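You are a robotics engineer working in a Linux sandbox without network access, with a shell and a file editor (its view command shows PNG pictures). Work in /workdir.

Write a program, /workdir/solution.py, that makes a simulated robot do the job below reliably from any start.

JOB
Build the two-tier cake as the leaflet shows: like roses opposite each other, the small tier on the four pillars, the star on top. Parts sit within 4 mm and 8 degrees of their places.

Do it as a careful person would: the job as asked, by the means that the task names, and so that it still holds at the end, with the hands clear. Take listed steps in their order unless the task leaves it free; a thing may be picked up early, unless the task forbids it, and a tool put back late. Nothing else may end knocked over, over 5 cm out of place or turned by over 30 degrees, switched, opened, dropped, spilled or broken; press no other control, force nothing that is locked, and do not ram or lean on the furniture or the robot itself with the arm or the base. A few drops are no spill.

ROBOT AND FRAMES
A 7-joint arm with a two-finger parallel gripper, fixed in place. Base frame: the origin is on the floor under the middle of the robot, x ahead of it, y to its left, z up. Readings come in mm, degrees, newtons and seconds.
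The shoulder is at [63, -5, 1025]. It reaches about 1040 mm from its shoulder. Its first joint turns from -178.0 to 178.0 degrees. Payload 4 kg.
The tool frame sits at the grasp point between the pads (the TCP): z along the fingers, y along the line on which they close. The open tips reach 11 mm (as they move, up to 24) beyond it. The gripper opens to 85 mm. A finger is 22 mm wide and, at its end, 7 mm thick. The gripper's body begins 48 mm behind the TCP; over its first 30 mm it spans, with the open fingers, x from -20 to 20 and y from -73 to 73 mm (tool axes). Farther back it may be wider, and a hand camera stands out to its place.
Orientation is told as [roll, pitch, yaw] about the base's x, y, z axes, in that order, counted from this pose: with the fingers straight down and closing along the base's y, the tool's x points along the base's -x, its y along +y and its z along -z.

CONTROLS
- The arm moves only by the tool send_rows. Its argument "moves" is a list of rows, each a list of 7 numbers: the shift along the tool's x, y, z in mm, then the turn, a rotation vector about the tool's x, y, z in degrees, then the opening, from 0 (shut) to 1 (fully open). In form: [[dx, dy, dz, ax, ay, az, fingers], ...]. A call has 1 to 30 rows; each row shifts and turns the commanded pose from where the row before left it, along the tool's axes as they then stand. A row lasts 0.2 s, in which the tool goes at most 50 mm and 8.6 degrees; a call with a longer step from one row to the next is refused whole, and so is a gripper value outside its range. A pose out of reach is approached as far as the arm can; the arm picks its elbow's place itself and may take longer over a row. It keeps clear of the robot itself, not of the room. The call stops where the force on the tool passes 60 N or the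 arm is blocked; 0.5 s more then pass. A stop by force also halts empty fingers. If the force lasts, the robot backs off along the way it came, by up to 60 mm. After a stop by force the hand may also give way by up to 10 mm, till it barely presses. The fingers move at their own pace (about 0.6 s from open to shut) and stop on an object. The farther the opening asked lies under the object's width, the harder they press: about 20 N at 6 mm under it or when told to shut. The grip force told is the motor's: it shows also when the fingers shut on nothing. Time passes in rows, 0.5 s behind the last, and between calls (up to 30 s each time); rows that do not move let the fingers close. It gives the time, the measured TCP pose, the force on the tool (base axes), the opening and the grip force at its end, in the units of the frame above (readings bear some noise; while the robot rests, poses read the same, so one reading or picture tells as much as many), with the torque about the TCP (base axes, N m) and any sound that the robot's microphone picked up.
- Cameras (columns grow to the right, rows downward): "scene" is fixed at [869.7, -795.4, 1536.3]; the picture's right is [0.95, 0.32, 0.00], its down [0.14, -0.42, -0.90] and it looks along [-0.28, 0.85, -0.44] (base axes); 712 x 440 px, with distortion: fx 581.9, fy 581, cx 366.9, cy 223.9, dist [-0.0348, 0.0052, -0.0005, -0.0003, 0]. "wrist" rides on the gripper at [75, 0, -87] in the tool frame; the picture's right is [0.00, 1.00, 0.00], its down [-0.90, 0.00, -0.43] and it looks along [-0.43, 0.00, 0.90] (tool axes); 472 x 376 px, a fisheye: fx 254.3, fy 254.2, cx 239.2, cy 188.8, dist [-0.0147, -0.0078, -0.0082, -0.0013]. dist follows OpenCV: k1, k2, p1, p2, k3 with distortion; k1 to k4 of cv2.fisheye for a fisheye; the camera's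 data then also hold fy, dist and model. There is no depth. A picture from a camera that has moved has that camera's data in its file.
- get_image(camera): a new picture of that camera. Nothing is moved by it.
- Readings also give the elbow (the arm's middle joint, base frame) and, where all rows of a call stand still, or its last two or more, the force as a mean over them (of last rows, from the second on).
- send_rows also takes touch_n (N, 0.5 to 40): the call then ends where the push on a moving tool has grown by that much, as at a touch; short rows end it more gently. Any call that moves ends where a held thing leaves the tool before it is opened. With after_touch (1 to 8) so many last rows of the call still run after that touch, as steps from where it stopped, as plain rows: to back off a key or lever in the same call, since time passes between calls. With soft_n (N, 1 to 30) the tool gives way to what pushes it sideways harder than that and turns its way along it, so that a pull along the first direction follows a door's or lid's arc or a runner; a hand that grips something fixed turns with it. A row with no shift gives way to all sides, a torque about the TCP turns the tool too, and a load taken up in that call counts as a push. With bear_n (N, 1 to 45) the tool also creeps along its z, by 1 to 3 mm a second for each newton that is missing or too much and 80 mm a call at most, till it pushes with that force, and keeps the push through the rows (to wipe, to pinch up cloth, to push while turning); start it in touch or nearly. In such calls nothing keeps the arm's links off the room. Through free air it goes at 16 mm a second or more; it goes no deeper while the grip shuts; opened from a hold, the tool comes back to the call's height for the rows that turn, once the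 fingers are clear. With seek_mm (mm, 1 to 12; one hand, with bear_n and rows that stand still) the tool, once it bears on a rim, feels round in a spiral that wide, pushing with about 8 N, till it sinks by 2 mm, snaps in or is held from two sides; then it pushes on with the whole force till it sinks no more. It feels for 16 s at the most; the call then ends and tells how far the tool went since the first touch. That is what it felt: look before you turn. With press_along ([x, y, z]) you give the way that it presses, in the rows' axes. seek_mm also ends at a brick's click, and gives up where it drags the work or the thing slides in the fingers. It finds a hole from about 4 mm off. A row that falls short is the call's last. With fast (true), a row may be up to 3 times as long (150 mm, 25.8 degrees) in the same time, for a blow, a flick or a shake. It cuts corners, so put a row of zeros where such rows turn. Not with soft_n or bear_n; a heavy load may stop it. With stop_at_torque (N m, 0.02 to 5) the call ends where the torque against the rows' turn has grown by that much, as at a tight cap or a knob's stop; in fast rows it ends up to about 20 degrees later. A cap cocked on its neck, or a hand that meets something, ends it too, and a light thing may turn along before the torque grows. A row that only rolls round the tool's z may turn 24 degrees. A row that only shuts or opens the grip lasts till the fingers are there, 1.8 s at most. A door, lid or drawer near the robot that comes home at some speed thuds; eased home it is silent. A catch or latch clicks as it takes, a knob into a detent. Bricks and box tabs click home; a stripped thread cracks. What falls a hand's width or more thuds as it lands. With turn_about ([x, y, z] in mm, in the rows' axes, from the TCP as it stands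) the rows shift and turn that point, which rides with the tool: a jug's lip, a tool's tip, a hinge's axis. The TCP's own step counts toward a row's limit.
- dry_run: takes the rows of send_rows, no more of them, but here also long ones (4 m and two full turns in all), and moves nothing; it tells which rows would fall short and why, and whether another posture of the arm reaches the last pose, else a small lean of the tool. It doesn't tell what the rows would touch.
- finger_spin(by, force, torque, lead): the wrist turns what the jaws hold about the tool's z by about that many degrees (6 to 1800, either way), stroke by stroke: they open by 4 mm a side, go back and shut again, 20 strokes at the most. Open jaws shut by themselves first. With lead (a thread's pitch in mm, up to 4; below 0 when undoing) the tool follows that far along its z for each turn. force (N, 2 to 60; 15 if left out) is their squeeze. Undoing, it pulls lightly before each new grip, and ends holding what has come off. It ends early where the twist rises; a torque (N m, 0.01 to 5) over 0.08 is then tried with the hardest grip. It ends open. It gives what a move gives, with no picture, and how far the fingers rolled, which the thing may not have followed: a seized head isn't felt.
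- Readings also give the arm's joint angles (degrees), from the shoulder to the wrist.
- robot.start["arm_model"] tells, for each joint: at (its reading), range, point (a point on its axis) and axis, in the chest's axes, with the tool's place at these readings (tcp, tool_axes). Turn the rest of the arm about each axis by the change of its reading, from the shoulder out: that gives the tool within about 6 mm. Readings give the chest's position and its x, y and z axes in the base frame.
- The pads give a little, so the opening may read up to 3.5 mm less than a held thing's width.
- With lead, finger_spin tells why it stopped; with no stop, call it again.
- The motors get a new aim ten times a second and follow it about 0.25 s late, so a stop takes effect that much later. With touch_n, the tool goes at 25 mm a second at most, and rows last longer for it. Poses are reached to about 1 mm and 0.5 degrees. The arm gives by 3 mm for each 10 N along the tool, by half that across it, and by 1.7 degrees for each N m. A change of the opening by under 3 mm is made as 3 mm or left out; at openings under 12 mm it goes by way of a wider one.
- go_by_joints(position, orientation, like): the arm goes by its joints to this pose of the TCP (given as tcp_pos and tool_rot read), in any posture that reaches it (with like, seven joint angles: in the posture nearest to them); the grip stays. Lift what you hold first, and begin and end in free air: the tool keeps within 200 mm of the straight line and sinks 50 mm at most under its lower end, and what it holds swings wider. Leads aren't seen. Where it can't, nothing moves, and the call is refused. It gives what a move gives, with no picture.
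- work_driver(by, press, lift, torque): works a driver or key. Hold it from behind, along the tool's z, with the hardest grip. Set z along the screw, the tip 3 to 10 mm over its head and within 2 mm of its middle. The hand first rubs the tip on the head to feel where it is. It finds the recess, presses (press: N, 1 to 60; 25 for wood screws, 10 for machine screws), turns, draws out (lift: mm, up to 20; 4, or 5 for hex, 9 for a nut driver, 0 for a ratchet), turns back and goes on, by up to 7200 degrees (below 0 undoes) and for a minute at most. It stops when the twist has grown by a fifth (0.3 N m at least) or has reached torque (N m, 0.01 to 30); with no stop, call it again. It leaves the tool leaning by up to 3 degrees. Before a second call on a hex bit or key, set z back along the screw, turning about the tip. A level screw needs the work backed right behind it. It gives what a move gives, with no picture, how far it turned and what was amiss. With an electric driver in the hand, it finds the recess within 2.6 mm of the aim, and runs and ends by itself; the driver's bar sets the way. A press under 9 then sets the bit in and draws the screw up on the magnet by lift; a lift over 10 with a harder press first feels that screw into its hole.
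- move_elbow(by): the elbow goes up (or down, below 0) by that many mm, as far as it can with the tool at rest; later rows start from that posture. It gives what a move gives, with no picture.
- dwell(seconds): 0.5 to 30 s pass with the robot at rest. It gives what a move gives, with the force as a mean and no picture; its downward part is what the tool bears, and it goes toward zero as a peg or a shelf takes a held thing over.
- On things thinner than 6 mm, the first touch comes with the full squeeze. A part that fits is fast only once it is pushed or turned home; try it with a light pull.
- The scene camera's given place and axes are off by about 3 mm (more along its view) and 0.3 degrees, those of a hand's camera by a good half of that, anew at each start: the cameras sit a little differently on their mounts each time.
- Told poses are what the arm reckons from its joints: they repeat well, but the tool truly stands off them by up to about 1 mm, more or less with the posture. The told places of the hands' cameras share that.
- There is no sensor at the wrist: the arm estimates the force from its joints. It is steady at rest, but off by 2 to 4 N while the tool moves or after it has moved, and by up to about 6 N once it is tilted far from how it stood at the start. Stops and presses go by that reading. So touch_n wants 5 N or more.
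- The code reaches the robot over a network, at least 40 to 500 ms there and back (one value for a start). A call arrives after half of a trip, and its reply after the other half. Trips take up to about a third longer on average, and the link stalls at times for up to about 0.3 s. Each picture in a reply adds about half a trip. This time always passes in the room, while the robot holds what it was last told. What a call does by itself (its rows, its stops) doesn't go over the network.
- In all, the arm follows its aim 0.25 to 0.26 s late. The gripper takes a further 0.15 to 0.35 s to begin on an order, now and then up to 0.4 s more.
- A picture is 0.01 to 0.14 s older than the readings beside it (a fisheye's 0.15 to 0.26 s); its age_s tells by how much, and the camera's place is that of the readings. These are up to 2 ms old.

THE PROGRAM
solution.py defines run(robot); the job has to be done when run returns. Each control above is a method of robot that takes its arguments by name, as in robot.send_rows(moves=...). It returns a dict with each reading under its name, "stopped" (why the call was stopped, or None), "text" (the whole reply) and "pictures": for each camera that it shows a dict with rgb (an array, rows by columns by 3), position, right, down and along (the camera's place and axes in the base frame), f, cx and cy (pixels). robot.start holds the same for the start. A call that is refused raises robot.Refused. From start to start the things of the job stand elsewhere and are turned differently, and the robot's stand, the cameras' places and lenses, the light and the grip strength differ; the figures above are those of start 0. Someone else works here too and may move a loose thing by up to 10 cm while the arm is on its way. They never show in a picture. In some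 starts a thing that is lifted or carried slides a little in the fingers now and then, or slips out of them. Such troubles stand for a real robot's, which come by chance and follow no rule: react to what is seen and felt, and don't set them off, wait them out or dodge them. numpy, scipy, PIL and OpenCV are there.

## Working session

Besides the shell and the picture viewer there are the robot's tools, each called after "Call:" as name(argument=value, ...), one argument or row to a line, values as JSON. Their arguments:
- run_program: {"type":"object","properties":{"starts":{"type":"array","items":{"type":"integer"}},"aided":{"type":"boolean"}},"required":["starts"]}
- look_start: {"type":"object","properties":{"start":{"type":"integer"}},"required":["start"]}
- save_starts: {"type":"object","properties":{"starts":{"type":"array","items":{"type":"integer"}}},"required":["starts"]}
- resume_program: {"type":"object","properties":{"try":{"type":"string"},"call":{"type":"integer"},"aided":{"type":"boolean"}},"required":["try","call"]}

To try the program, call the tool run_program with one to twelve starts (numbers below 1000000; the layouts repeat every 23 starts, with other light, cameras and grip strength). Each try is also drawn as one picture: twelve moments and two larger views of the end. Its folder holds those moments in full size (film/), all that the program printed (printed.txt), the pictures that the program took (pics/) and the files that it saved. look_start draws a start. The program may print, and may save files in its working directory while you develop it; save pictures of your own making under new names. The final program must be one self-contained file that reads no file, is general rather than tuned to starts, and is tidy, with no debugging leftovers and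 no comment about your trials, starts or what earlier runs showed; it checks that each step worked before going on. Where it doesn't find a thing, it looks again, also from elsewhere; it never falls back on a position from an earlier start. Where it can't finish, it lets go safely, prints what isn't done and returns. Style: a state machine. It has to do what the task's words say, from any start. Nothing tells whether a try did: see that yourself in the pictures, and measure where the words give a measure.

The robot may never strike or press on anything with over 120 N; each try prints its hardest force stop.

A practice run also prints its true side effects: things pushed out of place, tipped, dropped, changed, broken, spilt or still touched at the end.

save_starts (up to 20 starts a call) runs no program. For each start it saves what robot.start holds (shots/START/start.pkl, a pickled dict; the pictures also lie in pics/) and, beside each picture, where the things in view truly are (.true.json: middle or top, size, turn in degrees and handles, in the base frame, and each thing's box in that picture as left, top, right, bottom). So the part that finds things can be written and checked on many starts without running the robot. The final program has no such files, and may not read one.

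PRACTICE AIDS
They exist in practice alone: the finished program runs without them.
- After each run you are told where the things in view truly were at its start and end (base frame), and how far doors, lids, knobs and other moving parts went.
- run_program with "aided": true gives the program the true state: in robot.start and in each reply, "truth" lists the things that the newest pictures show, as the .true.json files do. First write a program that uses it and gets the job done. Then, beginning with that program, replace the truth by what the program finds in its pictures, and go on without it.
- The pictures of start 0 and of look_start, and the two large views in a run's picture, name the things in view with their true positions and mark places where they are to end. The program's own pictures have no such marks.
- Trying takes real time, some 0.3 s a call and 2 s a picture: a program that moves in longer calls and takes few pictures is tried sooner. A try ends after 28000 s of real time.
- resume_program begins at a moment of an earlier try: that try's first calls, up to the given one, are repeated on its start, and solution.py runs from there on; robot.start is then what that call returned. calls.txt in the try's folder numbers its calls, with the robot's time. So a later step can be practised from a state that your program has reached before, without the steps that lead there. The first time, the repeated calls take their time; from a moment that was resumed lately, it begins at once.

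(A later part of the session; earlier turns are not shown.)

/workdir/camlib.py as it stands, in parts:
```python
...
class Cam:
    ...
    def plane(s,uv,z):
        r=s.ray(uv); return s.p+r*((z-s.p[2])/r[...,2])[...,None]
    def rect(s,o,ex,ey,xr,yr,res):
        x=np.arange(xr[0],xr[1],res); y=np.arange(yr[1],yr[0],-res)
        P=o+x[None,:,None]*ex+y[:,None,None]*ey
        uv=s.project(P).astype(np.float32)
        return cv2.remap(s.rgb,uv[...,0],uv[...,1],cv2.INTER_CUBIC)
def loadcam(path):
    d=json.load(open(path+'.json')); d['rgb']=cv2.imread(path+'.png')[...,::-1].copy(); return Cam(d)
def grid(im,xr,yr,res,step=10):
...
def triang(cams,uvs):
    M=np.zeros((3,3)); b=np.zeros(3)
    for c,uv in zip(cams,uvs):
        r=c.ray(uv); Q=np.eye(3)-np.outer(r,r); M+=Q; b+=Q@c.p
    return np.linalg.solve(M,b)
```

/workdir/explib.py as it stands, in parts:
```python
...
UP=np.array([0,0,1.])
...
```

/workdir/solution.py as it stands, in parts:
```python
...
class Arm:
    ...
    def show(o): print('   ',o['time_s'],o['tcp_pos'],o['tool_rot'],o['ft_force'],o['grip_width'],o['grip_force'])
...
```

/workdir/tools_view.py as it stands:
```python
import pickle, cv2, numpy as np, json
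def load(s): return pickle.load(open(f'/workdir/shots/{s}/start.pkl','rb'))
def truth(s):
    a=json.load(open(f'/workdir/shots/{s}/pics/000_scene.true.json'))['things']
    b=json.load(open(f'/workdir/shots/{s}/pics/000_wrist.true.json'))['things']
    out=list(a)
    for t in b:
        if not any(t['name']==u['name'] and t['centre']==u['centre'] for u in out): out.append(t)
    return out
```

View /workdir/v/a.png

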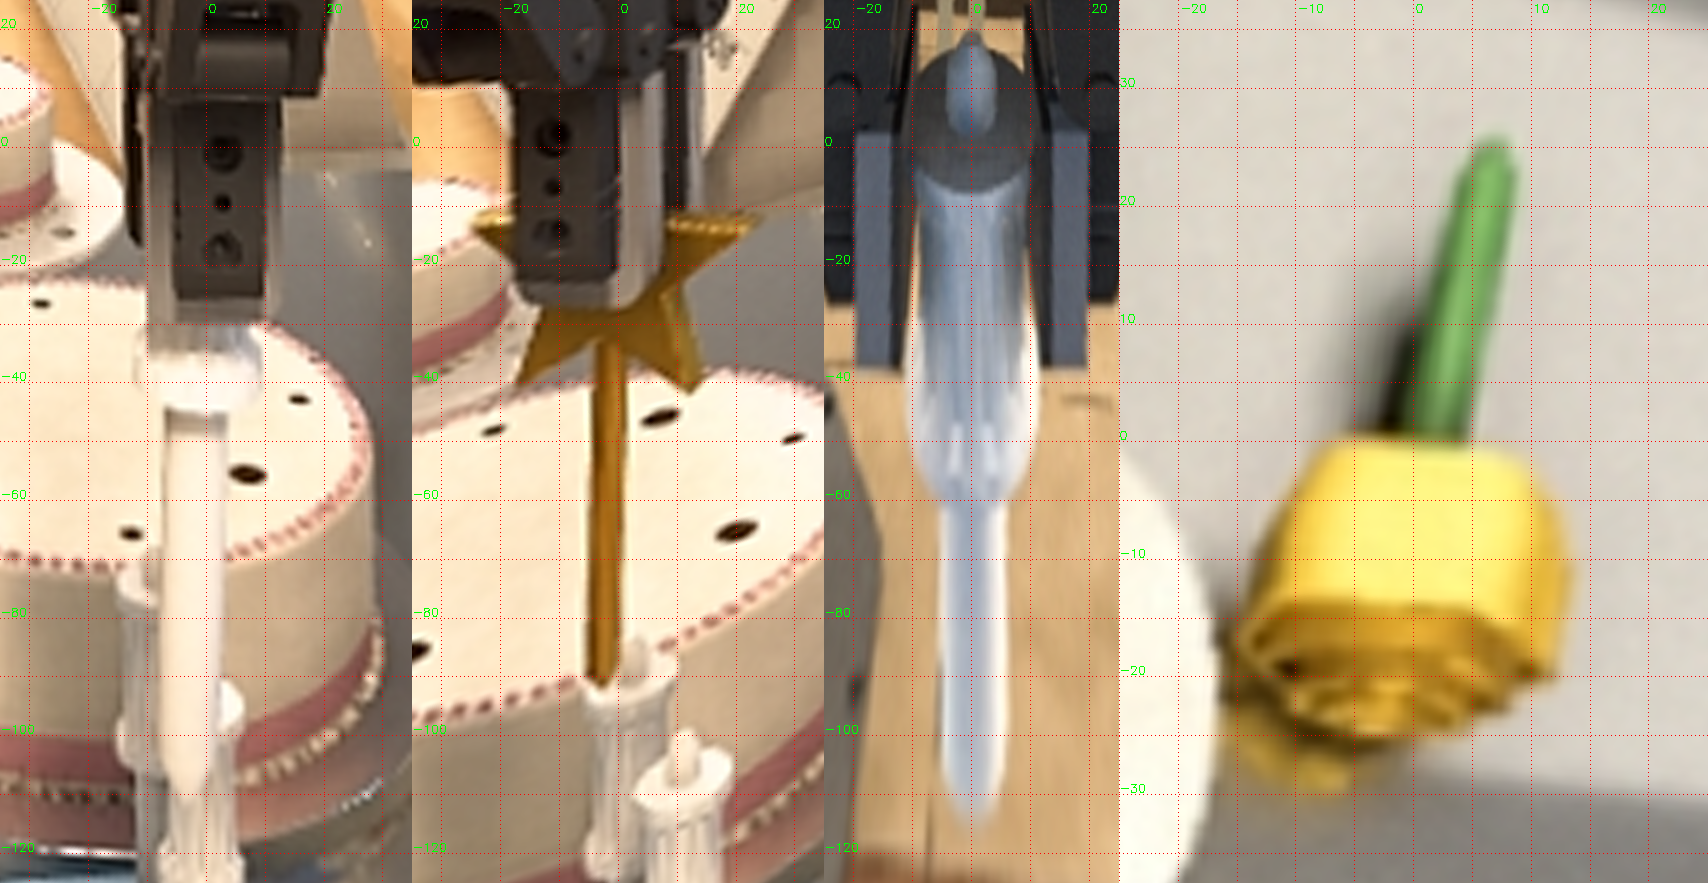

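```bash
cd /workdir; python3 -c "
from camlib import *
o=np.array([496,191,850.])
xr=(-850,-380); yr=(-260,200)
a=grid(loadcam('runs/004_start1/pics/007_wrist').rect(o,U,V,xr,yr,.6),xr,yr,.6,20)
xr=(-130,340)
b=grid(loadcam('runs/005_start1/pics/063_wrist').rect(o,U,V,xr,yr,.6),xr,yr,.6,20)
cv2.imwrite('v/a.png',np.hstack([a,b]))
import pickle
from tools_view import load
def S(s): return Cam(load(s)['pictures']['scene'])
st={1:(496,191),2:(567,190),7:(567,49),3:(532,155),8:(602,14),4:(602,14)}
def tri(*obs):
    cs=[]
    for s,uv in obs:
        c=S(s); c.p=c.p-np.array([*st[s],0]); cs.append(c)
    P=triang(cs,[np.array(o[1],float) for o in obs]); return np.round([P@U,P@V,P[2]])
print('shelf corner',tri((1,(489,42)),(2,(474,44)),(8,(253,59)),(4,(399,62))))
print('wood corner',tri((1,(260,231)),(2,(259,219))))
def rel(P): P=P-np.array([496,191,0]); return np.round([P@U,P@V,P[2]])
c=S(1)
print('leaflet feet',rel(c.plane([454,216.],850)),rel(c.plane([545,330.],850)),'top',rel(c.plane([531,97.],1115)),rel(c.plane([670,169.],1115)))
print('pole',[ (z,c.plane([175,303.],z).round(),c.plane([130,380.],z).round()) for z in (720,740,760)])
"; cat shots/3/pics/000_scene.json
```

```text
shelf corner [-923.  429. 1158.]
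wood corner [-606. -227.  782.]
leaflet feet [-475.  209.  850.] [-57. 229. 850.] top [-474.  355. 1115.] [ -56.  375. 1115.]
pole [(720, array([-91., 198., 720.]), array([ 39.,   7., 720.])), (740, array([-65., 182., 740.]), array([ 61.,  -3., 740.])), (760, array([-38., 166., 760.]), array([ 84., -13., 760.]))]
{"position": [-878.4, 1184.0, 1676.8], "right": [-0.5672, -0.8236, 0.0], "down": [-0.3264, 0.2248, -0.9181], "along": [0.7561, -0.5208, -0.3964], "f": 581.9, "cx": 366.9, "cy": 223.9, "fy": 581.0, "dist": [-0.0348, 0.0052, -0.0005, -0.0003, 0], "model": "radial", "age_s": 0.064}
```

View /workdir/v/a.png

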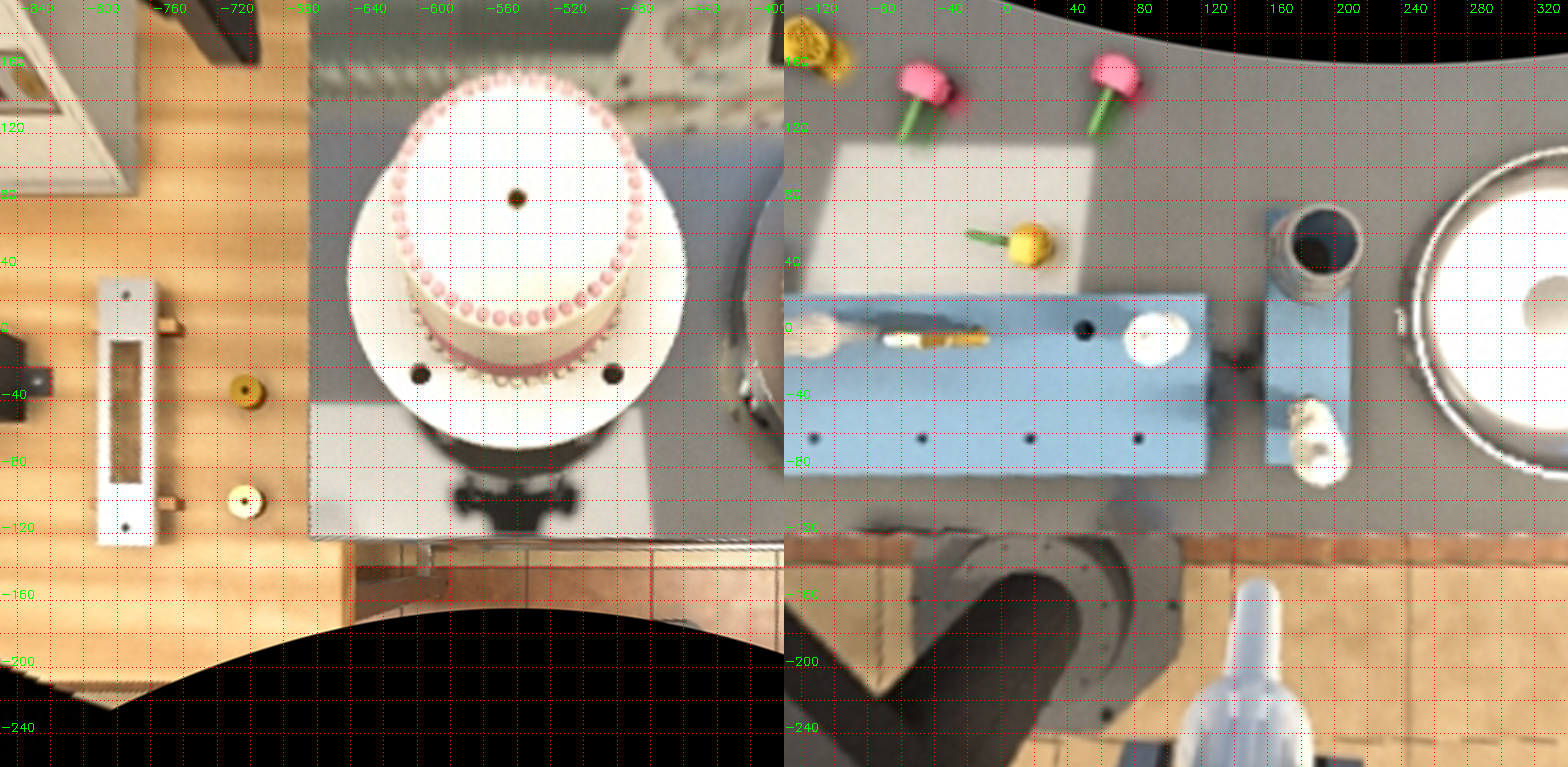

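```bash
cd /workdir; cat > kin0.py <<'E'
from camlib import *
from tools_view import load, truth
from scipy.spatial.transform import Rotation as Rot
def S(s): return Cam(load(s)['pictures']['scene'])
if __name__=='__main__':
    print('pole base',triang([S(1),S(3),S(2),S(0)],[np.array(x,float) for x in [(175,303),(508,362),(152,277),(136,296)]]))
    print('pole up',triang([S(1),S(3)],[np.array(x,float) for x in [(113,0),(533,150)]]))
    for s in (0,5,13):
        m=load(s)['arm_model']; at=np.array(m['at']); P=np.array(m['point']); A=np.array(m['axis'])
        R=np.eye(3); t=np.zeros(3); pts=[];ax=[]
        for i in range(7):
            pts.append(R@P[i]+t); ax.append(R@A[i])
            Q=Rot.from_rotvec(A[i]/np.linalg.norm(A[i])*np.radians(-at[i])).as_matrix()
            t=t+R@(P[i]-Q@P[i]); R=R@Q
        print(np.round(pts,1).tolist(),np.round(ax,2).tolist(),(R@m['tcp']+t).round(1),(R@np.array(m['tool_axes']).T).round(2).tolist())
E
python3 kin0.py; python3 -c "
from camlib import *
c=loadcam('runs/004_start1/pics/007_wrist'); o=np.array([115,574,0.])
xr=(-90,90)
a=grid(c.rect(o+UP*899,U,V,xr,xr,.25),xr,xr,.25,10); b=grid(c.rect(o+UP*947,U,V,xr,xr,.25),xr,xr,.25,10)
cv2.imwrite('v/a.png',np.hstack([a,b]))"
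```

```text
pole base [-59.20372791 172.05153187 744.9462834 ]
pole up [ -64.16601234  176.10001198 1319.70507053]
[[60.0, 0.0, -128.4], [60.0, -5.4, 0.0], [60.0, -11.8, 210.4], [60.0, -5.3, 420.8], [60.1, 1.0, 629.3], [60.0, 1.1, 735.2], [60.0, 1.3, 902.7]] [[0.0, 0.0, 1.0], [-0.0, 1.0, 0.0], [-0.0, -0.0, -1.0], [-0.0, 1.0, 0.0], [-0.0, 0.0, -1.0], [-0.0, 1.0, 0.0], [-0.0, 0.0, -1.0]] [  60.1    1.3 1044.7] [[-1.0, 0.0, 0.0], [-0.0, -1.0, -0.0], [0.0, -0.0, 1.0]]
[[60.0, 0.0, -128.4], [60.0, -5.4, -0.0], [60.1, -11.8, 210.4], [60.0, -5.4, 420.7], [60.0, 1.0, 629.2], [59.9, 1.2, 735.1], [59.9, 1.3, 902.6]] [[0.0, 0.0, 1.0], [-0.0, 1.0, 0.0], [0.0, -0.0, -1.0], [-0.0, 1.0, 0.0], [-0.0, -0.0, -1.0], [0.0, 1.0, 0.0], [-0.0, 0.0, -1.0]] [  59.9    1.3 1044.6] [[-1.0, 0.0, 0.0], [-0.0, -1.0, -0.0], [0.0, -0.0, 1.0]]
[[60.0, 0.0, -128.4], [60.0, -5.4, -0.0], [59.9, -11.8, 210.4], [59.9, -5.3, 420.8], [60.0, 1.0, 629.3], [60.0, 1.3, 735.2], [59.9, 1.4, 902.7]] [[0.0, 0.0, 1.0], [0.0, 1.0, 0.0], [0.0, -0.0, -1.0], [0.0, 1.0, -0.0], [-0.0, -0.0, -1.0], [0.0, 1.0, -0.0], [-0.0, -0.0, -1.0]] [  59.8    1.4 1044.7] [[-1.0, -0.0, 0.0], [0.0, -1.0, 0.0], [0.0, 0.0, 1.0]]
```

View /workdir/v/a.png

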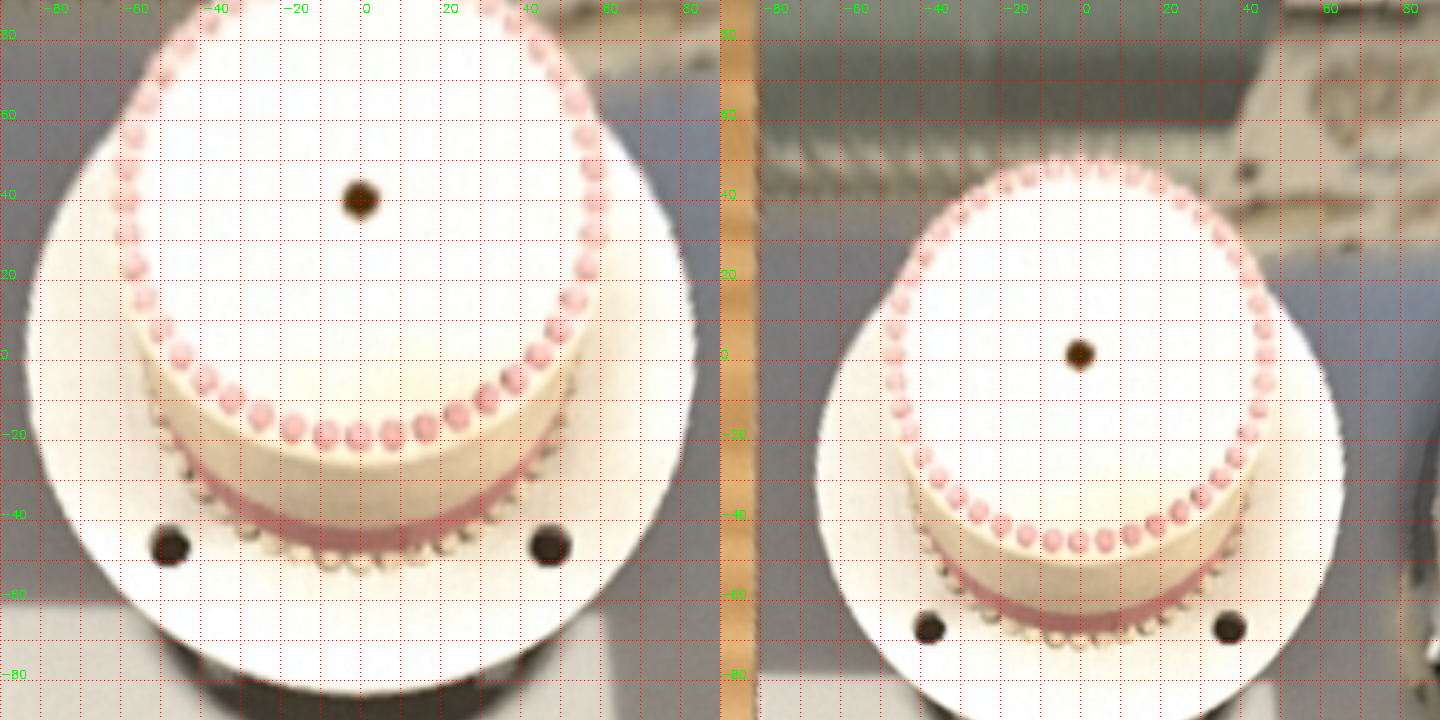

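```bash
mkdir -p /workdir/src; cd /workdir/src; cat > a_head.py <<'E'
"""Builds the two-tier cake of the leaflet: roses, pillars, small tier, star.

Lengths are in mm, angles in degrees, places in the robot's base frame unless noted.
"""
import itertools
from collections import namedtuple

import cv2
import numpy as np
from scipy import ndimage
from scipy.optimize import least_squares
from scipy.spatial.transform import Rotation

# --------------------------------------------------------------------------------------
# Dimensions of the kit and of the hand
# --------------------------------------------------------------------------------------
COUNTER_HEIGHT = 850.0          # nominal; measured anew from the large tier
CAKE_HEIGHT, CAKE_RADIUS, BOARD_RADIUS = 82.0, 101.0, 125.0
ROSE_HOLES = [(79.2, 0), (0, 79.2), (-79.2, 0), (0, -79.2)]
PILLAR_HOLES = [(47.4, 47.4), (-47.4, 47.4), (-47.4, -47.4), (47.4, -47.4)]
ROSE_HOLE, PILLAR_HOLE, PLATE_HOLE = 7.0, 12.3, 10.5        # diameters

# The bench frame has its origin on the counter under the star's socket in the rack,
# x along the rack, away from the cakes, and y towards the wall.
RACK_HEIGHT, SOCKET_DEPTH = 30.0, 25.0
RACK_OUTLINE = (-130.0, 130.0, -81.0, 22.0)
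RACK_ROSE_SOCKETS = [(-91.5, -59.7), (-30.5, -59.7), (30.5, -59.7), (91.5, -59.7)]
RACK_PILLAR_SOCKETS = [(-112.0, 0), (-61.0, 0), (60.0, 0), (112.0, 0)]
COUNTER_FRONT, COUNTER_END = -123.0, -666.0
LEAFLET_WIDTH, LEAFLET_LENGTH, LEAFLET_LEAN = 420.0, 303.0, 29.0

# A part's own origin is the point by which it is gripped; its axis runs to its tip.
ROSE_TIP, ROSE_BASE, ROSE_TOP, ROSE_RADIUS = 40.0, 14.0, -9.0, 13.0
PILLAR_TIP, PILLAR_BASE, PILLAR_CAP, PILLAR_TOP, PILLAR_RADIUS = 106.0, 36.0, -12.0, -24.0, 11.0
STAR_TIP, STAR_RADIUS, STAR_THICKNESS = 72.0, 26.0, 6.0
PLATE_RADIUS, PLATE_THICKNESS, STAND_HEIGHT, STAND_RADIUS = 82.0, 4.0, 45.0, 36.0
TIER_RADIUS, TIER_HEIGHT = 50.0, 52.0

FULL_OPENING = 85.0
POLE, POLE_RADIUS = np.array([-61.0, 174.0]), 30.0          # the mast on the robot's stand

X, Y, Z = np.eye(3)
FINGERS_DOWN = np.diag([-1.0, 1.0, -1.0])


class Trouble(Exception):
    """A step did not work; the state machine decides how to go on."""


# --------------------------------------------------------------------------------------
# Geometry
# --------------------------------------------------------------------------------------
def unit(v):
    v = np.asarray(v, float)
    return v / np.maximum(np.linalg.norm(v, axis=-1, keepdims=True), 1e-9)


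def length(v):
    return np.linalg.norm(v, axis=-1)


def dot(a, b):
    return np.sum(a * b, axis=-1)


def sin(angle):
    return np.sin(np.radians(angle))


def cos(angle):
    return np.cos(np.radians(angle))


def angle_between(a, b):
    return np.degrees(np.arccos(np.clip(dot(unit(a), unit(b)), -1, 1)))


def heading(angle):
    """The level direction at that angle from the base's x."""
    return np.stack([cos(angle), sin(angle), np.zeros_like(angle, float)], -1)


def bearing(v):
    return np.degrees(np.arctan2(v[..., 1], v[..., 0]))


def wrap(angle, period=360.0):
    return (angle + period / 2) % period - period / 2


def turn(axis, angle):
    return Rotation.from_rotvec(unit(axis) * np.asarray(angle, float)[..., None],
                                degrees=True).as_matrix()


def axes(z, x):
    """The rotation with that z axis whose x axis is nearest to x."""
    z = unit(z)
    x = unit(x - z * dot(x, z)[..., None])
    z = np.broadcast_to(z, x.shape)
    return np.stack([x, np.cross(z, x), z], -1)


def ring(radius, count=24):
    return radius * heading(np.arange(count) * 360.0 / count)


def flat(points):
    """Points of a plane as points in space."""
    return np.pad(np.asarray(points, float), ((0, 0), (0, 1)))


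class Pose(namedtuple("Pose", "p R")):
    """A place and a rotation."""

    def apply(self, points):
        return np.asarray(points, float) @ self.R.T + self.p

    def local(self, points):
        return (np.asarray(points, float) - self.p) @ self.R

    def times(self, other):
        return Pose(self.apply(other.p), self.R @ other.R)

    def inverse(self):
        return Pose(-self.p @ self.R, self.R.T)

    def shifted(self, by):
        return Pose(self.p + by, self.R)

    def turned(self, axis, angle, about):
        rotation = turn(axis, angle)
        return Pose(about + rotation @ (self.p - about), rotation @ self.R)

    def gap(self, other):
        """Distance and angle to another pose."""
        angle = Rotation.from_matrix(self.R.T @ other.R).magnitude()
        return length(other.p - self.p), np.degrees(angle)

    @property
    def yaw(self):
        return bearing(self.R[:, 0])

    @property
    def axis(self):
        return self.R[:, 2]


def level_pose(x, y, z, yaw):
    return Pose(np.array([x, y, z], float), turn(Z, yaw))


def stacked(poses):
    return np.array([pose.p for pose in poses]), np.array([pose.R for pose in poses])


def line(start, goal, step=8.0, swing=4.0):
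    """Poses along the straight way from start (left out) to goal."""
    distance, angle = start.gap(goal)
    count = int(max(1, np.ceil(distance / step), np.ceil(angle / swing)))
    shares = np.arange(1, count + 1)[:, None] / count
    whole = Rotation.from_matrix(start.R.T @ goal.R).as_rotvec()
    rotations = start.R @ Rotation.from_rotvec(shares * whole).as_matrix()
    return [Pose(p, R) for p, R in zip(start.p + shares * (goal.p - start.p), rotations)]


E
cat > b_cam.py <<'E'
# --------------------------------------------------------------------------------------
# The wrist camera
# --------------------------------------------------------------------------------------
class View:
    """A fisheye picture. mount is the shared, calibrated error of the camera's seat."""

    def __init__(self, picture, tool, opening, mount):
        self.rgb = np.asarray(picture["rgb"], np.float32)
        self.tool, self.opening, self.mount = tool, opening, mount
        left, _, right = np.linalg.svd(
            np.column_stack([picture["right"], picture["down"], picture["along"]]))
        self.told = Pose(np.array(picture["position"], float), left @ right)
        self.focal = np.array([picture["f"], picture["fy"]], float)
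        self.centre = np.array([picture["cx"], picture["cy"]], float)
        self.lens = np.r_[np.asarray(picture["dist"], float)[::-1], 1.0]

    @property
    def pose(self):
        error = Rotation.from_rotvec(self.mount[3:], degrees=True).as_matrix()
        return self.told.times(Pose(self.mount[:3], error))

    @property
    def eye(self):
        return self.told.apply(self.mount[:3])

    def project(self, points):
        q = self.pose.local(points)
        off_axis = np.maximum(np.hypot(q[..., 0], q[..., 1]), 1e-9)
        angle = np.arctan2(off_axis, q[..., 2])
        bent = angle * np.polyval(self.lens, np.minimum(angle, 1.2) ** 2)
        return q[..., :2] * (bent / off_axis)[..., None] * self.focal + self.centre

    def ray(self, pixels):
        offset = (np.asarray(pixels, float) - self.centre) / self.focal
        bent = angle = np.maximum(length(offset), 1e-9)
        for _ in range(10):
            angle = bent / np.polyval(self.lens, np.minimum(angle, 1.2) ** 2)
        return np.concatenate([offset * (np.sin(angle) / bent)[..., None],
                               np.cos(angle)[..., None]], -1) @ self.pose.R.T

    def on_plane(self, pixels, point, normal=Z):
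        rays = self.ray(pixels)
        return self.eye + rays * (dot(point - self.eye, normal) / dot(rays, normal))[..., None]

    def sample(self, image, points):
        """The image's values where these points show."""
        pixels = self.project(points).astype(np.float32)
        rows = np.resize(pixels, (-(-pixels.size // 2048), 1024, 2))
        values = cv2.remap(image, rows, None, cv2.INTER_LINEAR)
        values = values.reshape((-1,) + image.shape[2:])[:pixels.size // 2]
        return values.reshape(pixels.shape[:-1] + image.shape[2:])

    @property
    def unhidden(self):
        """1 where the picture shows the room, 0 on the hand and beyond the lens's rim."""
        if not hasattr(self, "_unhidden"):
            mask = np.zeros(self.rgb.shape[:2], np.float32)
            cv2.circle(mask, tuple(int(c) for c in self.centre), int(0.99 * self.focal[0]), 1.0, -1)
            mask[:2] = mask[-2:] = mask[:, :2] = mask[:, -2:] = 0
            for corners in finger_solids(self.opening):
                pixels = self.project(self.tool.apply(corners)).round().astype(np.int32)
                cv2.fillConvexPoly(mask, cv2.convexHull(pixels), 0.0)
            self._unhidden = cv2.erode(mask, np.ones((3, 3), np.uint8))
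        return self._unhidden

    def sees(self, points):
        return self.sample(self.unhidden, points) > 0.99

    def scale(self, point):
        """Pixels for each mm at that point."""
        return self.focal[0] / length(point - self.eye)


def intersect(eyes, rays):
    """The point nearest to all rays, and its largest distance from one."""
    eyes, rays = np.asarray(eyes), np.asarray(rays)
    across = np.eye(3) - rays[:, :, None] * rays[:, None, :]
    point = np.linalg.lstsq(across.sum(0), np.einsum("nij,nj->i", across, eyes), rcond=None)[0]
    return point, length(np.einsum("nij,nj->ni", across, point - eyes)).max()


E
cat > c_model.py <<'E'
# --------------------------------------------------------------------------------------
# Shapes of the hand and of the obstacles
# --------------------------------------------------------------------------------------
def finger_sections(opening):
    """The links of the finger at +y: (half width along x, outline in y and z)."""
    pad = opening / 2
    tip = np.sqrt(57.0 ** 2 - (pad - 5.5) ** 2) - 32.0
    elbow = (np.interp(opening, [0, 40, 85], [63, 68, 73]),
             np.interp(opening, [0, 40, 85], [-59, -75, -90]))
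    return [
        (11.0, [(pad, tip), (pad + 7, tip), (pad + 7, tip - 38), (pad, tip - 38)]),
        (8.5, [(pad + 7, tip - 7), (pad + 13.5, tip - 7), (pad + 13.5, tip - 38),
               (pad + 7, tip - 38)]),
        (15.0, [(pad + 2, tip - 38), (pad + 14, tip - 37), (pad + 32, tip - 45),
                (pad + 33, tip - 56), (pad + 2, tip - 56)]),
        (19.5, [(pad + 2, tip - 56), (pad + 35, tip - 55), (elbow[0], elbow[1] + 4),
                (elbow[0] - 2, elbow[1] - 8), (30, -95), (8, -85)]),
    ]


def finger_solids(opening):
    """The corners of the convex pieces of both fingers and the palm, in the tool frame."""
    solids = [np.array(list(itertools.product((-20, 20), (-30, 30), (-48, -90))), float)]
    for (half, outline), side in itertools.product(finger_sections(opening), (-1, 1)):
        solids.append(np.array([(x, side * y, z) for x in (-half, half) for y, z in outline]))
    return solids


def hand_spheres(opening):
    """Rows of x, y, z and radius that cover the hand, its cameras and the last link."""
    spheres = []
    for (half, outline), side in itertools.product(finger_sections(opening), (-1, 1)):
        for a, b in zip(outline, outline[1:] + outline[:1]):
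            count = int(np.ceil(length(np.subtract(b, a)) / (9 if half < 12 else 14)))
            spheres += [(x, side * y, z, 0) for y, z in np.linspace(a, b, count, endpoint=False)
                        for x in (-half, 0, half)]
    spheres += [(0, y, -68, 21) for y in (-20, 0, 20)]
    spheres += [(0, 0, z, 39) for z in range(-105, -170, -16)]
    spheres += [(0, 0, z, 47) for z in range(-190, -330, -24)]
    spheres += [(x, y, z, 1) for x in (-56, -43, -30) for y in (-17, 0, 17)
                for z in (-80, -93, -106, -120)]
    spheres += [(80, y, -100, 21) for y in (-8, 8)] + [(52, 0, -118, 14)]
    spheres += [(x, y, -150, 20) for x in (45, 62) for y in (-30, -10, 10, 30)]
    return np.array(spheres, float)


class Box:
    def __init__(self, frame, xs, ys, zs):
        spans = np.array([xs, ys, zs], float)
        self.frame = Pose(frame.apply(spans.mean(1)), frame.R)
        self.half = np.abs(spans[:, 1] - spans[:, 0]) / 2

    def distance(self, points):
        beyond = np.abs(self.frame.local(points)) - self.half
        return length(np.maximum(beyond, 0)) + np.minimum(beyond.max(-1), 0)


class Cylinder:
    def __init__(self, point, axis, radius, start, end):
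        self.middle = point + axis * (start + end) / 2
        self.axis, self.radius, self.half = axis, radius, abs(end - start) / 2

    def distance(self, points):
        offset = points - self.middle
        along = offset @ self.axis
        out = np.sqrt(np.maximum(dot(offset, offset) - along ** 2, 0)) - self.radius
        up = np.abs(along) - self.half
        return np.hypot(np.maximum(out, 0), np.maximum(up, 0)) + np.minimum(np.maximum(out, up), 0)


def clearance(solids, places, rotations, spheres):
    """For each tool pose, the least gap between the spheres and the solids."""
    points = spheres[:, :3] @ np.swapaxes(rotations, 1, 2) + places[:, None]
    reach = (length(spheres[:, :3]) + spheres[:, 3]).max()
    least = np.full(len(places), 100.0)
    for solid in solids:
        near = (solid.distance(places) < reach + least) & (least > -5)
        if near.any():
            gaps = (solid.distance(points[near]) - spheres[:, 3]).min(1)
            least[near] = np.minimum(least[near], gaps)
    return least


# --------------------------------------------------------------------------------------
# The arm's reach
# --------------------------------------------------------------------------------------
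class Kinematics:
    """The arm as ball joint, hinge and ball joint, with the elbow near its top."""

    SWIVELS = np.array([-45.0, -30.0, -15.0, 0.0, 15.0, 30.0, 45.0])
    FLANGE = np.diag([-1.0, -1.0, 1.0])

    def __init__(self, start):
        model = start["arm_model"]
        points = np.array(model["point"], float) + start["chest position"]
        self.shoulder = np.array([points[0, 0], points[0, 1], points[1, 2]])
        self.upper, self.fore = length(points[3] - points[1]), length(points[5] - points[3])
        self.hand = length(np.add(model["tcp"], start["chest position"]) - points[5])
        self.limit = np.array(model["range"], float)[:, 1]

    def solve(self, places, rotations):
        """Joint angles for each pose, and their strain: about 0 at ease, inf out of reach."""
        wrist = (places - self.hand * rotations[:, :, 2])[:, None]
        span = length(wrist - self.shoulder)[..., None]
        along = (wrist - self.shoulder) / span
        up = unit(Z - along * along[..., 2:])
        near = np.clip((self.upper ** 2 + span ** 2 - self.fore ** 2) / (2 * self.upper * span),
                       -1, 1)
        swivel = self.SWIVELS[None, :, None]
        upper = near * along + np.sqrt(1 - near ** 2) * (
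            cos(swivel) * up + sin(swivel) * np.cross(along, up))
        elbow = self.shoulder + self.upper * upper
        fore = unit(wrist - elbow)
        hinge = unit(np.cross(upper, fore))
        frame = np.stack([np.cross(hinge, fore), hinge, fore], -1)
        m = np.swapaxes(frame, -1, -2) @ (rotations @ self.FLANGE)[:, None]

        forward = np.sign(dot(np.cross(Z, upper), hinge) + 1e-9)
        q1 = bearing(upper * forward[..., None])
        side = heading(q1 + 90)
        joints = np.stack([
            q1, angle_between(upper, Z) * forward,
            -np.degrees(np.arctan2(dot(np.cross(side, hinge), upper), dot(side, hinge))),
            angle_between(upper, fore), -bearing(m[..., :2, 2]),
            np.degrees(np.arccos(np.clip(m[..., 2, 2], -1, 1))),
            -np.degrees(np.arctan2(m[..., 2, 1], -m[..., 2, 0]))], -1)

        shares = np.linspace(0, 1, 5)[:, None, None, None]
        links = np.concatenate([self.shoulder + shares * (elbow - self.shoulder),
                                elbow + shares * (wrist - elbow),
                                np.broadcast_to(wrist + shares * (places[:, None] - wrist),
                                                (5,) + elbow.shape)])
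        from_pole = length(links[..., :2] - POLE).min(0) - POLE_RADIUS - 65
        from_base = length(links[10:, ..., :2] - self.shoulder[:2]).min(0) - 150
        room = np.stack([self.limit[3] - 3 - joints[..., 3], joints[..., 3] - 14,
                         self.limit[4] - 10 - np.abs(joints[..., 4]),
                         self.limit[5] - 4 - joints[..., 5], joints[..., 5] - 12,
                         self.limit[6] - 7 - np.abs(joints[..., 6]),
                         from_pole / 3, from_base / 3], -1)
        strain = np.exp(-np.maximum(room, 0) / 8).sum(-1) + (self.SWIVELS / 45) ** 2
        strain[room.min(-1) < 0] = np.inf
        best, rows = strain.argmin(1), np.arange(len(places))
        return joints[rows, best], strain[rows, best]

    def strain(self, poses):
        return self.solve(*stacked(poses))[1]

    def rotations(self, joints):
        """The tool's rotations at these joint angles."""
        result = np.eye(3)
        for axis, angles in zip((Z, Y, -Z, Y, -Z, Y, -Z), joints.T):
            result = result @ turn(axis, angles)
        return result @ self.FLANGE

    def outward(self, point):
        return unit((point - self.shoulder) * [1, 1, 0])


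E
cat > d_arm.py <<'E'
# --------------------------------------------------------------------------------------
# Moving the arm
# --------------------------------------------------------------------------------------
class Arm:
    """The robot in absolute poses: pose is the measured one, aim the commanded one."""

    def __init__(self, robot):
        self.robot = robot
        self.kinematics = Kinematics(robot.start)
        self.mount = np.zeros(6)
        self.read(robot.start)
        self.aim = self.pose
        self.asked = min(self.opening, FULL_OPENING)
        self.camera = self.pose.inverse().times(
            View(robot.start["pictures"]["wrist"], self.pose, self.opening, self.mount).told)

    def read(self, reply):
        rotation = Rotation.from_euler("xyz", reply["tool_rot"], degrees=True).as_matrix()
        self.pose = Pose(np.array(reply["tcp_pos"], float), rotation @ FINGERS_DOWN)
        self.opening = reply["grip_width"]
        self.force = np.array(reply["ft_force"], float)
        self.joints = np.array(reply["joint angles"], float)
        self.stopped = reply.get("stopped")

    def rows(self, path):
        result = []
        for before, after in zip([self.aim] + path, path):
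            step = before.inverse().times(after)
            swing = Rotation.from_matrix(step.R).as_rotvec(degrees=True)
            result.append([float(v) for v in (*step.p, *swing, self.asked / FULL_OPENING)])
        return result

    def follow(self, path, **guard):
        """Goes through the poses, a row each. False if the arm was stopped or fell short."""
        path = path + path[-1:]
        for first in range(0, len(path), 30):
            piece = path[first:first + 30]
            self.read(self.robot.send_rows(moves=self.rows(piece), **guard))
            self.aim = piece[-1]
            distance, angle = self.pose.gap(self.aim)
            if self.stopped or distance > 6 or angle > 3:
                self.aim = self.pose
                return False
        return True

    def straight(self, goal, step=20.0, swing=6.0, **guard):
        return self.follow(line(self.aim, goal, step, swing), **guard)

    def glide(self, path, step=45.0, swing=8.0):
        """Follows a finely sampled path with a soft start and end."""
        gaps = np.array([a.gap(b) for a, b in zip([self.aim] + path, path)])
        effort = np.r_[0, np.cumsum(np.maximum(gaps[:, 0] / step, gaps[:, 1] / swing) + 1e-6)]
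        count = int(np.ceil(effort[-1])) + 3
        speeds = np.minimum(np.minimum(np.arange(1, count + 1), np.arange(count, 0, -1)) / 3, 1)
        poses, result = [self.aim] + path, []
        for mark in np.interp(np.cumsum(speeds) / speeds.sum() * effort[-1], effort,
                              np.arange(len(poses))):
            index = min(int(mark), len(path) - 1)
            step_between = poses[index].inverse().times(poses[index + 1])
            share = mark - index
            swing_between = Rotation.from_matrix(step_between.R).as_rotvec()
            result.append(poses[index].times(Pose(
                share * step_between.p, Rotation.from_rotvec(share * swing_between).as_matrix())))
        return self.follow(result)

    def reaches(self, path):
        """Asks the robot whether it can follow the path from its present posture."""
        picks = np.unique(np.linspace(0, len(path) - 1, min(len(path), 28)).round().astype(int))
        reply = self.robot.dry_run(moves=self.rows([path[i] for i in picks]))
        return "fall short" not in reply["text"]

    def jump(self, goal, like):
        """Changes the posture; for free air only."""
        orientation = Rotation.from_matrix(goal.R @ FINGERS_DOWN).as_euler("xyz", degrees=True)
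        try:
            self.read(self.robot.go_by_joints(position=goal.p.tolist(), like=list(like),
                                              orientation=orientation.tolist()))
        except self.robot.Refused:
            return False
        arrived = not self.stopped and self.pose.gap(goal)[0] < 6
        self.aim = goal if arrived else self.pose
        return arrived

    def grip(self, opening):
        self.asked = float(np.clip(opening, 0, FULL_OPENING))
        self.read(self.robot.send_rows(moves=self.rows([self.aim])))

    def rest(self):
        self.read(self.robot.dwell(seconds=0.5))

    def look(self):
        picture = self.robot.get_image(camera="wrist")["pictures"]["wrist"]
        view = View(picture, self.pose, self.opening, self.mount)
        view.tool = view.told.times(self.camera.inverse())
        return view


E
cd ..; cat > mk.sh <<'E'
#!/bin/bash
# usage: mk.sh [extra files]  -> solution.py (and lib.py for offline use)
cd /workdir; cat src/[a-w]_*.py > lib.py; cat lib.py "$@" > solution.py; python3 -m py_compile solution.py
E
chmod +x mk.sh; mkdir -p dev; cat > dev/hooks.py <<'E'


# ===== development hooks =====
import pickle as _pk
np.set_printoptions(precision=1, suppress=True, linewidth=200)
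_LOG = []
_STATE = {'call': 0, 'truth': None, 'tag': ''}
class _Spy:
    def __init__(s, robot): s._r = robot; s.start = robot.start; s.Refused = robot.Refused
    def __getattr__(s, name):
        f = getattr(s._r, name)
        def call(**k):
            _STATE['call'] += 1
            o = f(**k)
            if 'truth' in o: _STATE['truth'] = o['truth']
            if name == 'dry_run':
                if 'fall short' in o['text']: print('   dry:', o['text'][:260])
            elif name != 'get_image':
                _STATE['last'] = {a: b for a, b in o.items() if a not in ('pictures', 'truth')}
                _CALLS.append('%d %s n=%s %s t=%s p=%s r=%s F=%s T=%s w=%s g=%s j=%s %s %s' % (_STATE['call'], name, len(k.get('moves', [])), {a: b for a, b in k.items() if a != 'moves'}, o.get('time_s'), o.get('tcp_pos'), o.get('tool_rot'), o.get('ft_force'), o.get('ft_torque'), o.get('grip_width'), o.get('grip_force'), o.get('joint angles'), o.get('stopped'), [l for l in o['text'].split('\n') if l.split(':')[0] not in _STD]))
                extra = [l for l in o['text'].split('\n') if l.split(':')[0] not in _STD]
                if o.get('stopped') or extra: print('   call', _STATE['call'], 'stopped', o.get('stopped'), extra, o.get('ft_force'))
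            return o
        return call
_CALLS = []
_STD = ('time_s', 'tcp_pos', 'tool_rot', 'ft_force', 'ft_torque', 'grip_width', 'grip_force', 'joint angles', 'elbow', 'chest position', 'chest axes')
_look = Arm.look
def _spy_look(self):
    v = _look(self)
    import inspect
    v.tag = _STATE['tag'] or '/'.join(f.function for f in inspect.stack()[1:4][::-1])
    v.n = len(_LOG)
    _LOG.append(dict(tag=v.tag, call=_STATE['call'], rgb=v.rgb.astype(np.uint8), told=tuple(v.told), tool=tuple(v.tool), opening=v.opening, focal=v.focal, centre=v.centre, lens=v.lens, mount=self.mount.copy(), truth=_STATE['truth'], last=_STATE.get('last')))
    return v
Arm.look = _spy_look
def _save():
    _pk.dump(_LOG, open('views.pkl', 'wb'))
    open('moves.txt', 'w').write('\n'.join(_CALLS))
E
cat > dev/survey.py <<'E'
def run(robot):
    robot=_Spy(robot); a=Arm(robot); K=a.kinematics
    T=robot.start['truth']; T=T['things'] if isinstance(T,dict) else T
    st=[t for t in T if 'star' in t['name']][0]['centre']; B=level_pose(st[0],st[1],850,-45)
    big=np.array([t for t in T if 'large' in t['name']][0]['centre']); big[2]=932
    def nat(p,tilt,twist=0,az=None):
        o=K.outward(p) if az is None else heading(az)
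        return Pose(np.array(p,float),axes(-Z*cos(tilt)+o*sin(tilt),o)@turn(Z,twist))
    def go(g):
        q1,s=K.solve(*stacked([g])); n=40
        if not np.isfinite(s[0]): print('unreachable',g.p); return False
        q0=K.solve(*stacked([a.aim]))[0] if np.isfinite(K.strain([a.aim])[0]) else a.joints[None]
        sh=np.linspace(0,1,n+1)[:,None]
        Rs=K.rotations(q0+sh*(q1-q0)); Rs[-1]=g.R
        path=[Pose(p,R) for p,R in zip(a.aim.p+sh*(g.p-a.aim.p),Rs)][1:]
        ok=a.reaches(path); r=a.glide(path)
        print(ok,r,'mine',q1[0],'real',a.joints,'strain',s,'err',a.pose.p-g.p,round(a.pose.gap(g)[1],2)); return r
    def shot(tag,g):
        if go(g): _STATE['tag']=tag; a.look()
    o=K.outward(a.pose.p)
    shot('first',nat(K.shoulder*[1,1,0]+o*350+Z*1180,20))
    for u in (-541,-300,-80,90): shot('survey',nat(B.apply([u,-10,300]),10,az=45))
    def aimed(target,dist,tilt,az,twist):
        R=nat(target,tilt,twist,az).R
        look=unit(R@a.camera.R@[0,-.2,1])
        return Pose(target-look*dist-R@a.camera.p,R)
    go(nat(big+Z*200,10))
    for d,tilt,az,tw in [(210,15,45,0),(230,15,45,80),(230,15,45,-80),(220,40,45,0),(240,35,-25,-60)]:
        shot('calib',aimed(big,d,tilt,az,tw))
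    go(nat(big+Z*200,10))
    shot('tier',aimed(B.apply([-541,0,70]),220,15,45,0))
    go(nat(big+Z*200,10))
    for t in T:
        if 'rose' in t['name']:
            c=np.array(t['centre']); az=bearing(K.outward(c))
            for off,tilt in ((0,25),(-70,25),(70,25)):
                R=nat(c,tilt,0).R; eye=c+Z*245+heading(az+90)*off-heading(az)*15
                shot('rose',Pose(eye-R@a.camera.p,R))
    _save()
E
./mk.sh dev/hooks.py dev/survey.py
```

```text
(no output)
```

Call:
run_program(
  starts=[8],
  aided=true,
)

```text
start 8: the program ran to its end; ended at 78 s after 72 calls; force stops 0; side effects: none; picture: runs/006_start8/film.png
truly, at the start (base frame, mm): large cake tier middle [412.0, 223.0, 891.0], turned -135.0 degrees; small cake tier middle [221.0, 397.0, 921.0], turned -45.0 degrees; cake pillar middle [523.0, 95.0, 920.0], turned -45.0 degrees; pink sugar rose middle [496.0, 37.0, 880.0], turned -45.0 degrees; cake pillar middle [560.0, 58.0, 920.0], turned -45.0 degrees; pink sugar rose middle [654.0, -142.0, 864.0], turned -90.0 degrees; cake pillar middle [646.0, -26.0, 920.0], turned -45.0 degrees; yellow sugar rose middle [589.0, 140.0, 863.0], turned 81.0 degrees; cake pillar middle [682.0, -64.0, 920.0], turned -45.0 degrees; yellow sugar rose middle [687.0, 92.0, 863.0], turned 43.0 degrees; star topper middle [602.0, 14.0, 904.0], turned -45.0 degrees; fountain auger middle [699.0, -151.0, 928.0], turned -45.0 degrees; fountain column middle [762.0, -87.0, 930.0], turned -45.0 degrees; cake leaflet middle [678.0, 398.0, 983.0], turned -49.0 degrees
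truly, at the end (base frame, mm): large cake tier middle [412.0, 223.0, 891.0], turned -135.0 degrees; small cake tier middle [221.0, 397.0, 921.0], turned -45.0 degrees; cake pillar middle [523.0, 95.0, 920.0], turned -45.0 degrees; pink sugar rose middle [496.0, 37.0, 880.0], turned -45.0 degrees; cake pillar middle [563.0, 60.0, 920.0], turned -45.0 degrees; pink sugar rose middle [654.0, -142.0, 864.0], turned -90.0 degrees; cake pillar middle [646.0, -26.0, 920.0], turned -45.0 degrees; yellow sugar rose middle [589.0, 140.0, 863.0], turned 81.0 degrees; cake pillar middle [682.0, -64.0, 920.0], turned -45.0 degrees; yellow sugar rose middle [687.0, 92.0, 863.0], turned 43.0 degrees; star topper middle [602.0, 14.0, 904.0], turned -45.0 degrees; cake leaflet middle [678.0, 398.0, 983.0], turned -49.0 degrees; fountain column middle [762.0, -87.0, 930.0], turned -45.0 degrees; fountain auger middle [699.0, -151.0, 928.0], turned -45.0 degrees; fountain basin middle [845.0, -213.0, 868.0], turned -45.0 degrees
.7] 0.21
   call 44 stopped None ["joints allow a turn about the tool's z of: [150.0, -190.0]"] [-0.8, -1.1, -0.1]
True True mine [ 19.9  -0.8   0.  119.5  10.4  37.6 -22. ] real [  5.6  -0.3 -13.9 119.1   9.9  37.4 -21.4] strain [0.1] err [-0.2  0.8 -1.2] 0.17
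   call 47 stopped None ["joints allow a turn about the tool's z of: [230.0, -220.0]"] [-2.1, 0.4, -1.2]
True True mine [-13.4  21.1  -0.   95.1   0.   38.8  -0. ] real [-14.5  21.2  -1.   95.    0.1  38.9   0.3] strain [0.] err [-0.7 -0.  -1. ] 0.29
   call 50 stopped None ["joints allow a turn about the tool's z of: [230.0, -220.0]"] [-0.3, 0.1, -0.2]
True True mine [-22.6  21.8   0.   94.   -6.1  39.7  13. ] real [-24.9  22.   -2.9  94.   -4.6  39.6  12.1] strain [0.] err [-0.8  0.7 -1.2] 0.29
   call 53 stopped None ["joints allow a turn about the tool's z of: [220.0, -230.0]"] [-1.2, -1.2, 1.1]
True True mine [ -4.3  21.8  -0.   94.    6.1  39.7 -13. ] real [ -3.5  21.8   1.5  94.1   4.7  39.6 -11.5] strain [0.] err [-0.5  0.1 -1. ] 0.29
   call 56 stopped None ["joints allow a turn about the tool's z of: [230.0, -230.0]"] [-0.8, 0.1, -0.9]
True True mine [ 14.8  13.4   0.  106.5   0.   35.2  -0. ] real [  6.6  13.8 -10.  106.3   5.   35.1  -4.4] strain [0.1] err [-0.7  0.6 -0.1] 0.1
   call 59 stopped None ["joints allow a turn about the tool's z of: [240.0, -220.0]"] [-2.2, 1.3, 0.2]
True True mine [  4.1  14.2   0.  105.4  -7.7  36.1  15.9] real [ -5.   14.8 -11.2 105.2  -2.1  35.7  11.1] strain [0.1] err [-0.5  0.2 -1. ] 0.02
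   call 62 stopped None ["joints allow a turn about the tool's z of: [220.0, -240.0]"] [-1.3, -0.7, -0.3]
True True mine [ 25.5  14.2   0.  105.3   7.7  36.1 -15.9] real [ 18.7  14.6  -8.5 105.2  12.1  36.4 -19.8] strain [0.1] err [-0.4  0.9 -0.6] 0.1
   call 65 stopped None ["joints allow a turn about the tool's z of: [220.0, -220.0]"] [-2.1, 0.9, 0.8]
True True mine [ 8.4 24.   0.  90.7  0.  40.3 -0. ] real [ 1.7 24.5 -9.8 90.6  7.4 40.3 -6. ] strain [0.] err [-0.4  0.4 -0.8] 0.13
   call 68 stopped None ["joints allow a turn about the tool's z of: [230.0, -210.0]"] [-0.6, 0.7, -0.3]
True True mine [-0.4 24.6 -0.  89.7 -5.6 41.1 12.1] real [ -8.5  25.3 -12.   89.5   3.4  40.8   5. ] strain [0.] err [-0.4  0.2 -0.7] 0.13
   call 71 stopped None ["joints allow a turn about the tool's z of: [210.0, -230.0]"] [-1.6, -0.4, 0.2]
True True mine [ 17.1  24.6   0.   89.7   5.6  41.1 -12.1] real [ 12.1  25.   -7.2  89.7  10.9  41.3 -16.2] strain [0.] err [-0.7  0.1 -0.9] 0.09
```

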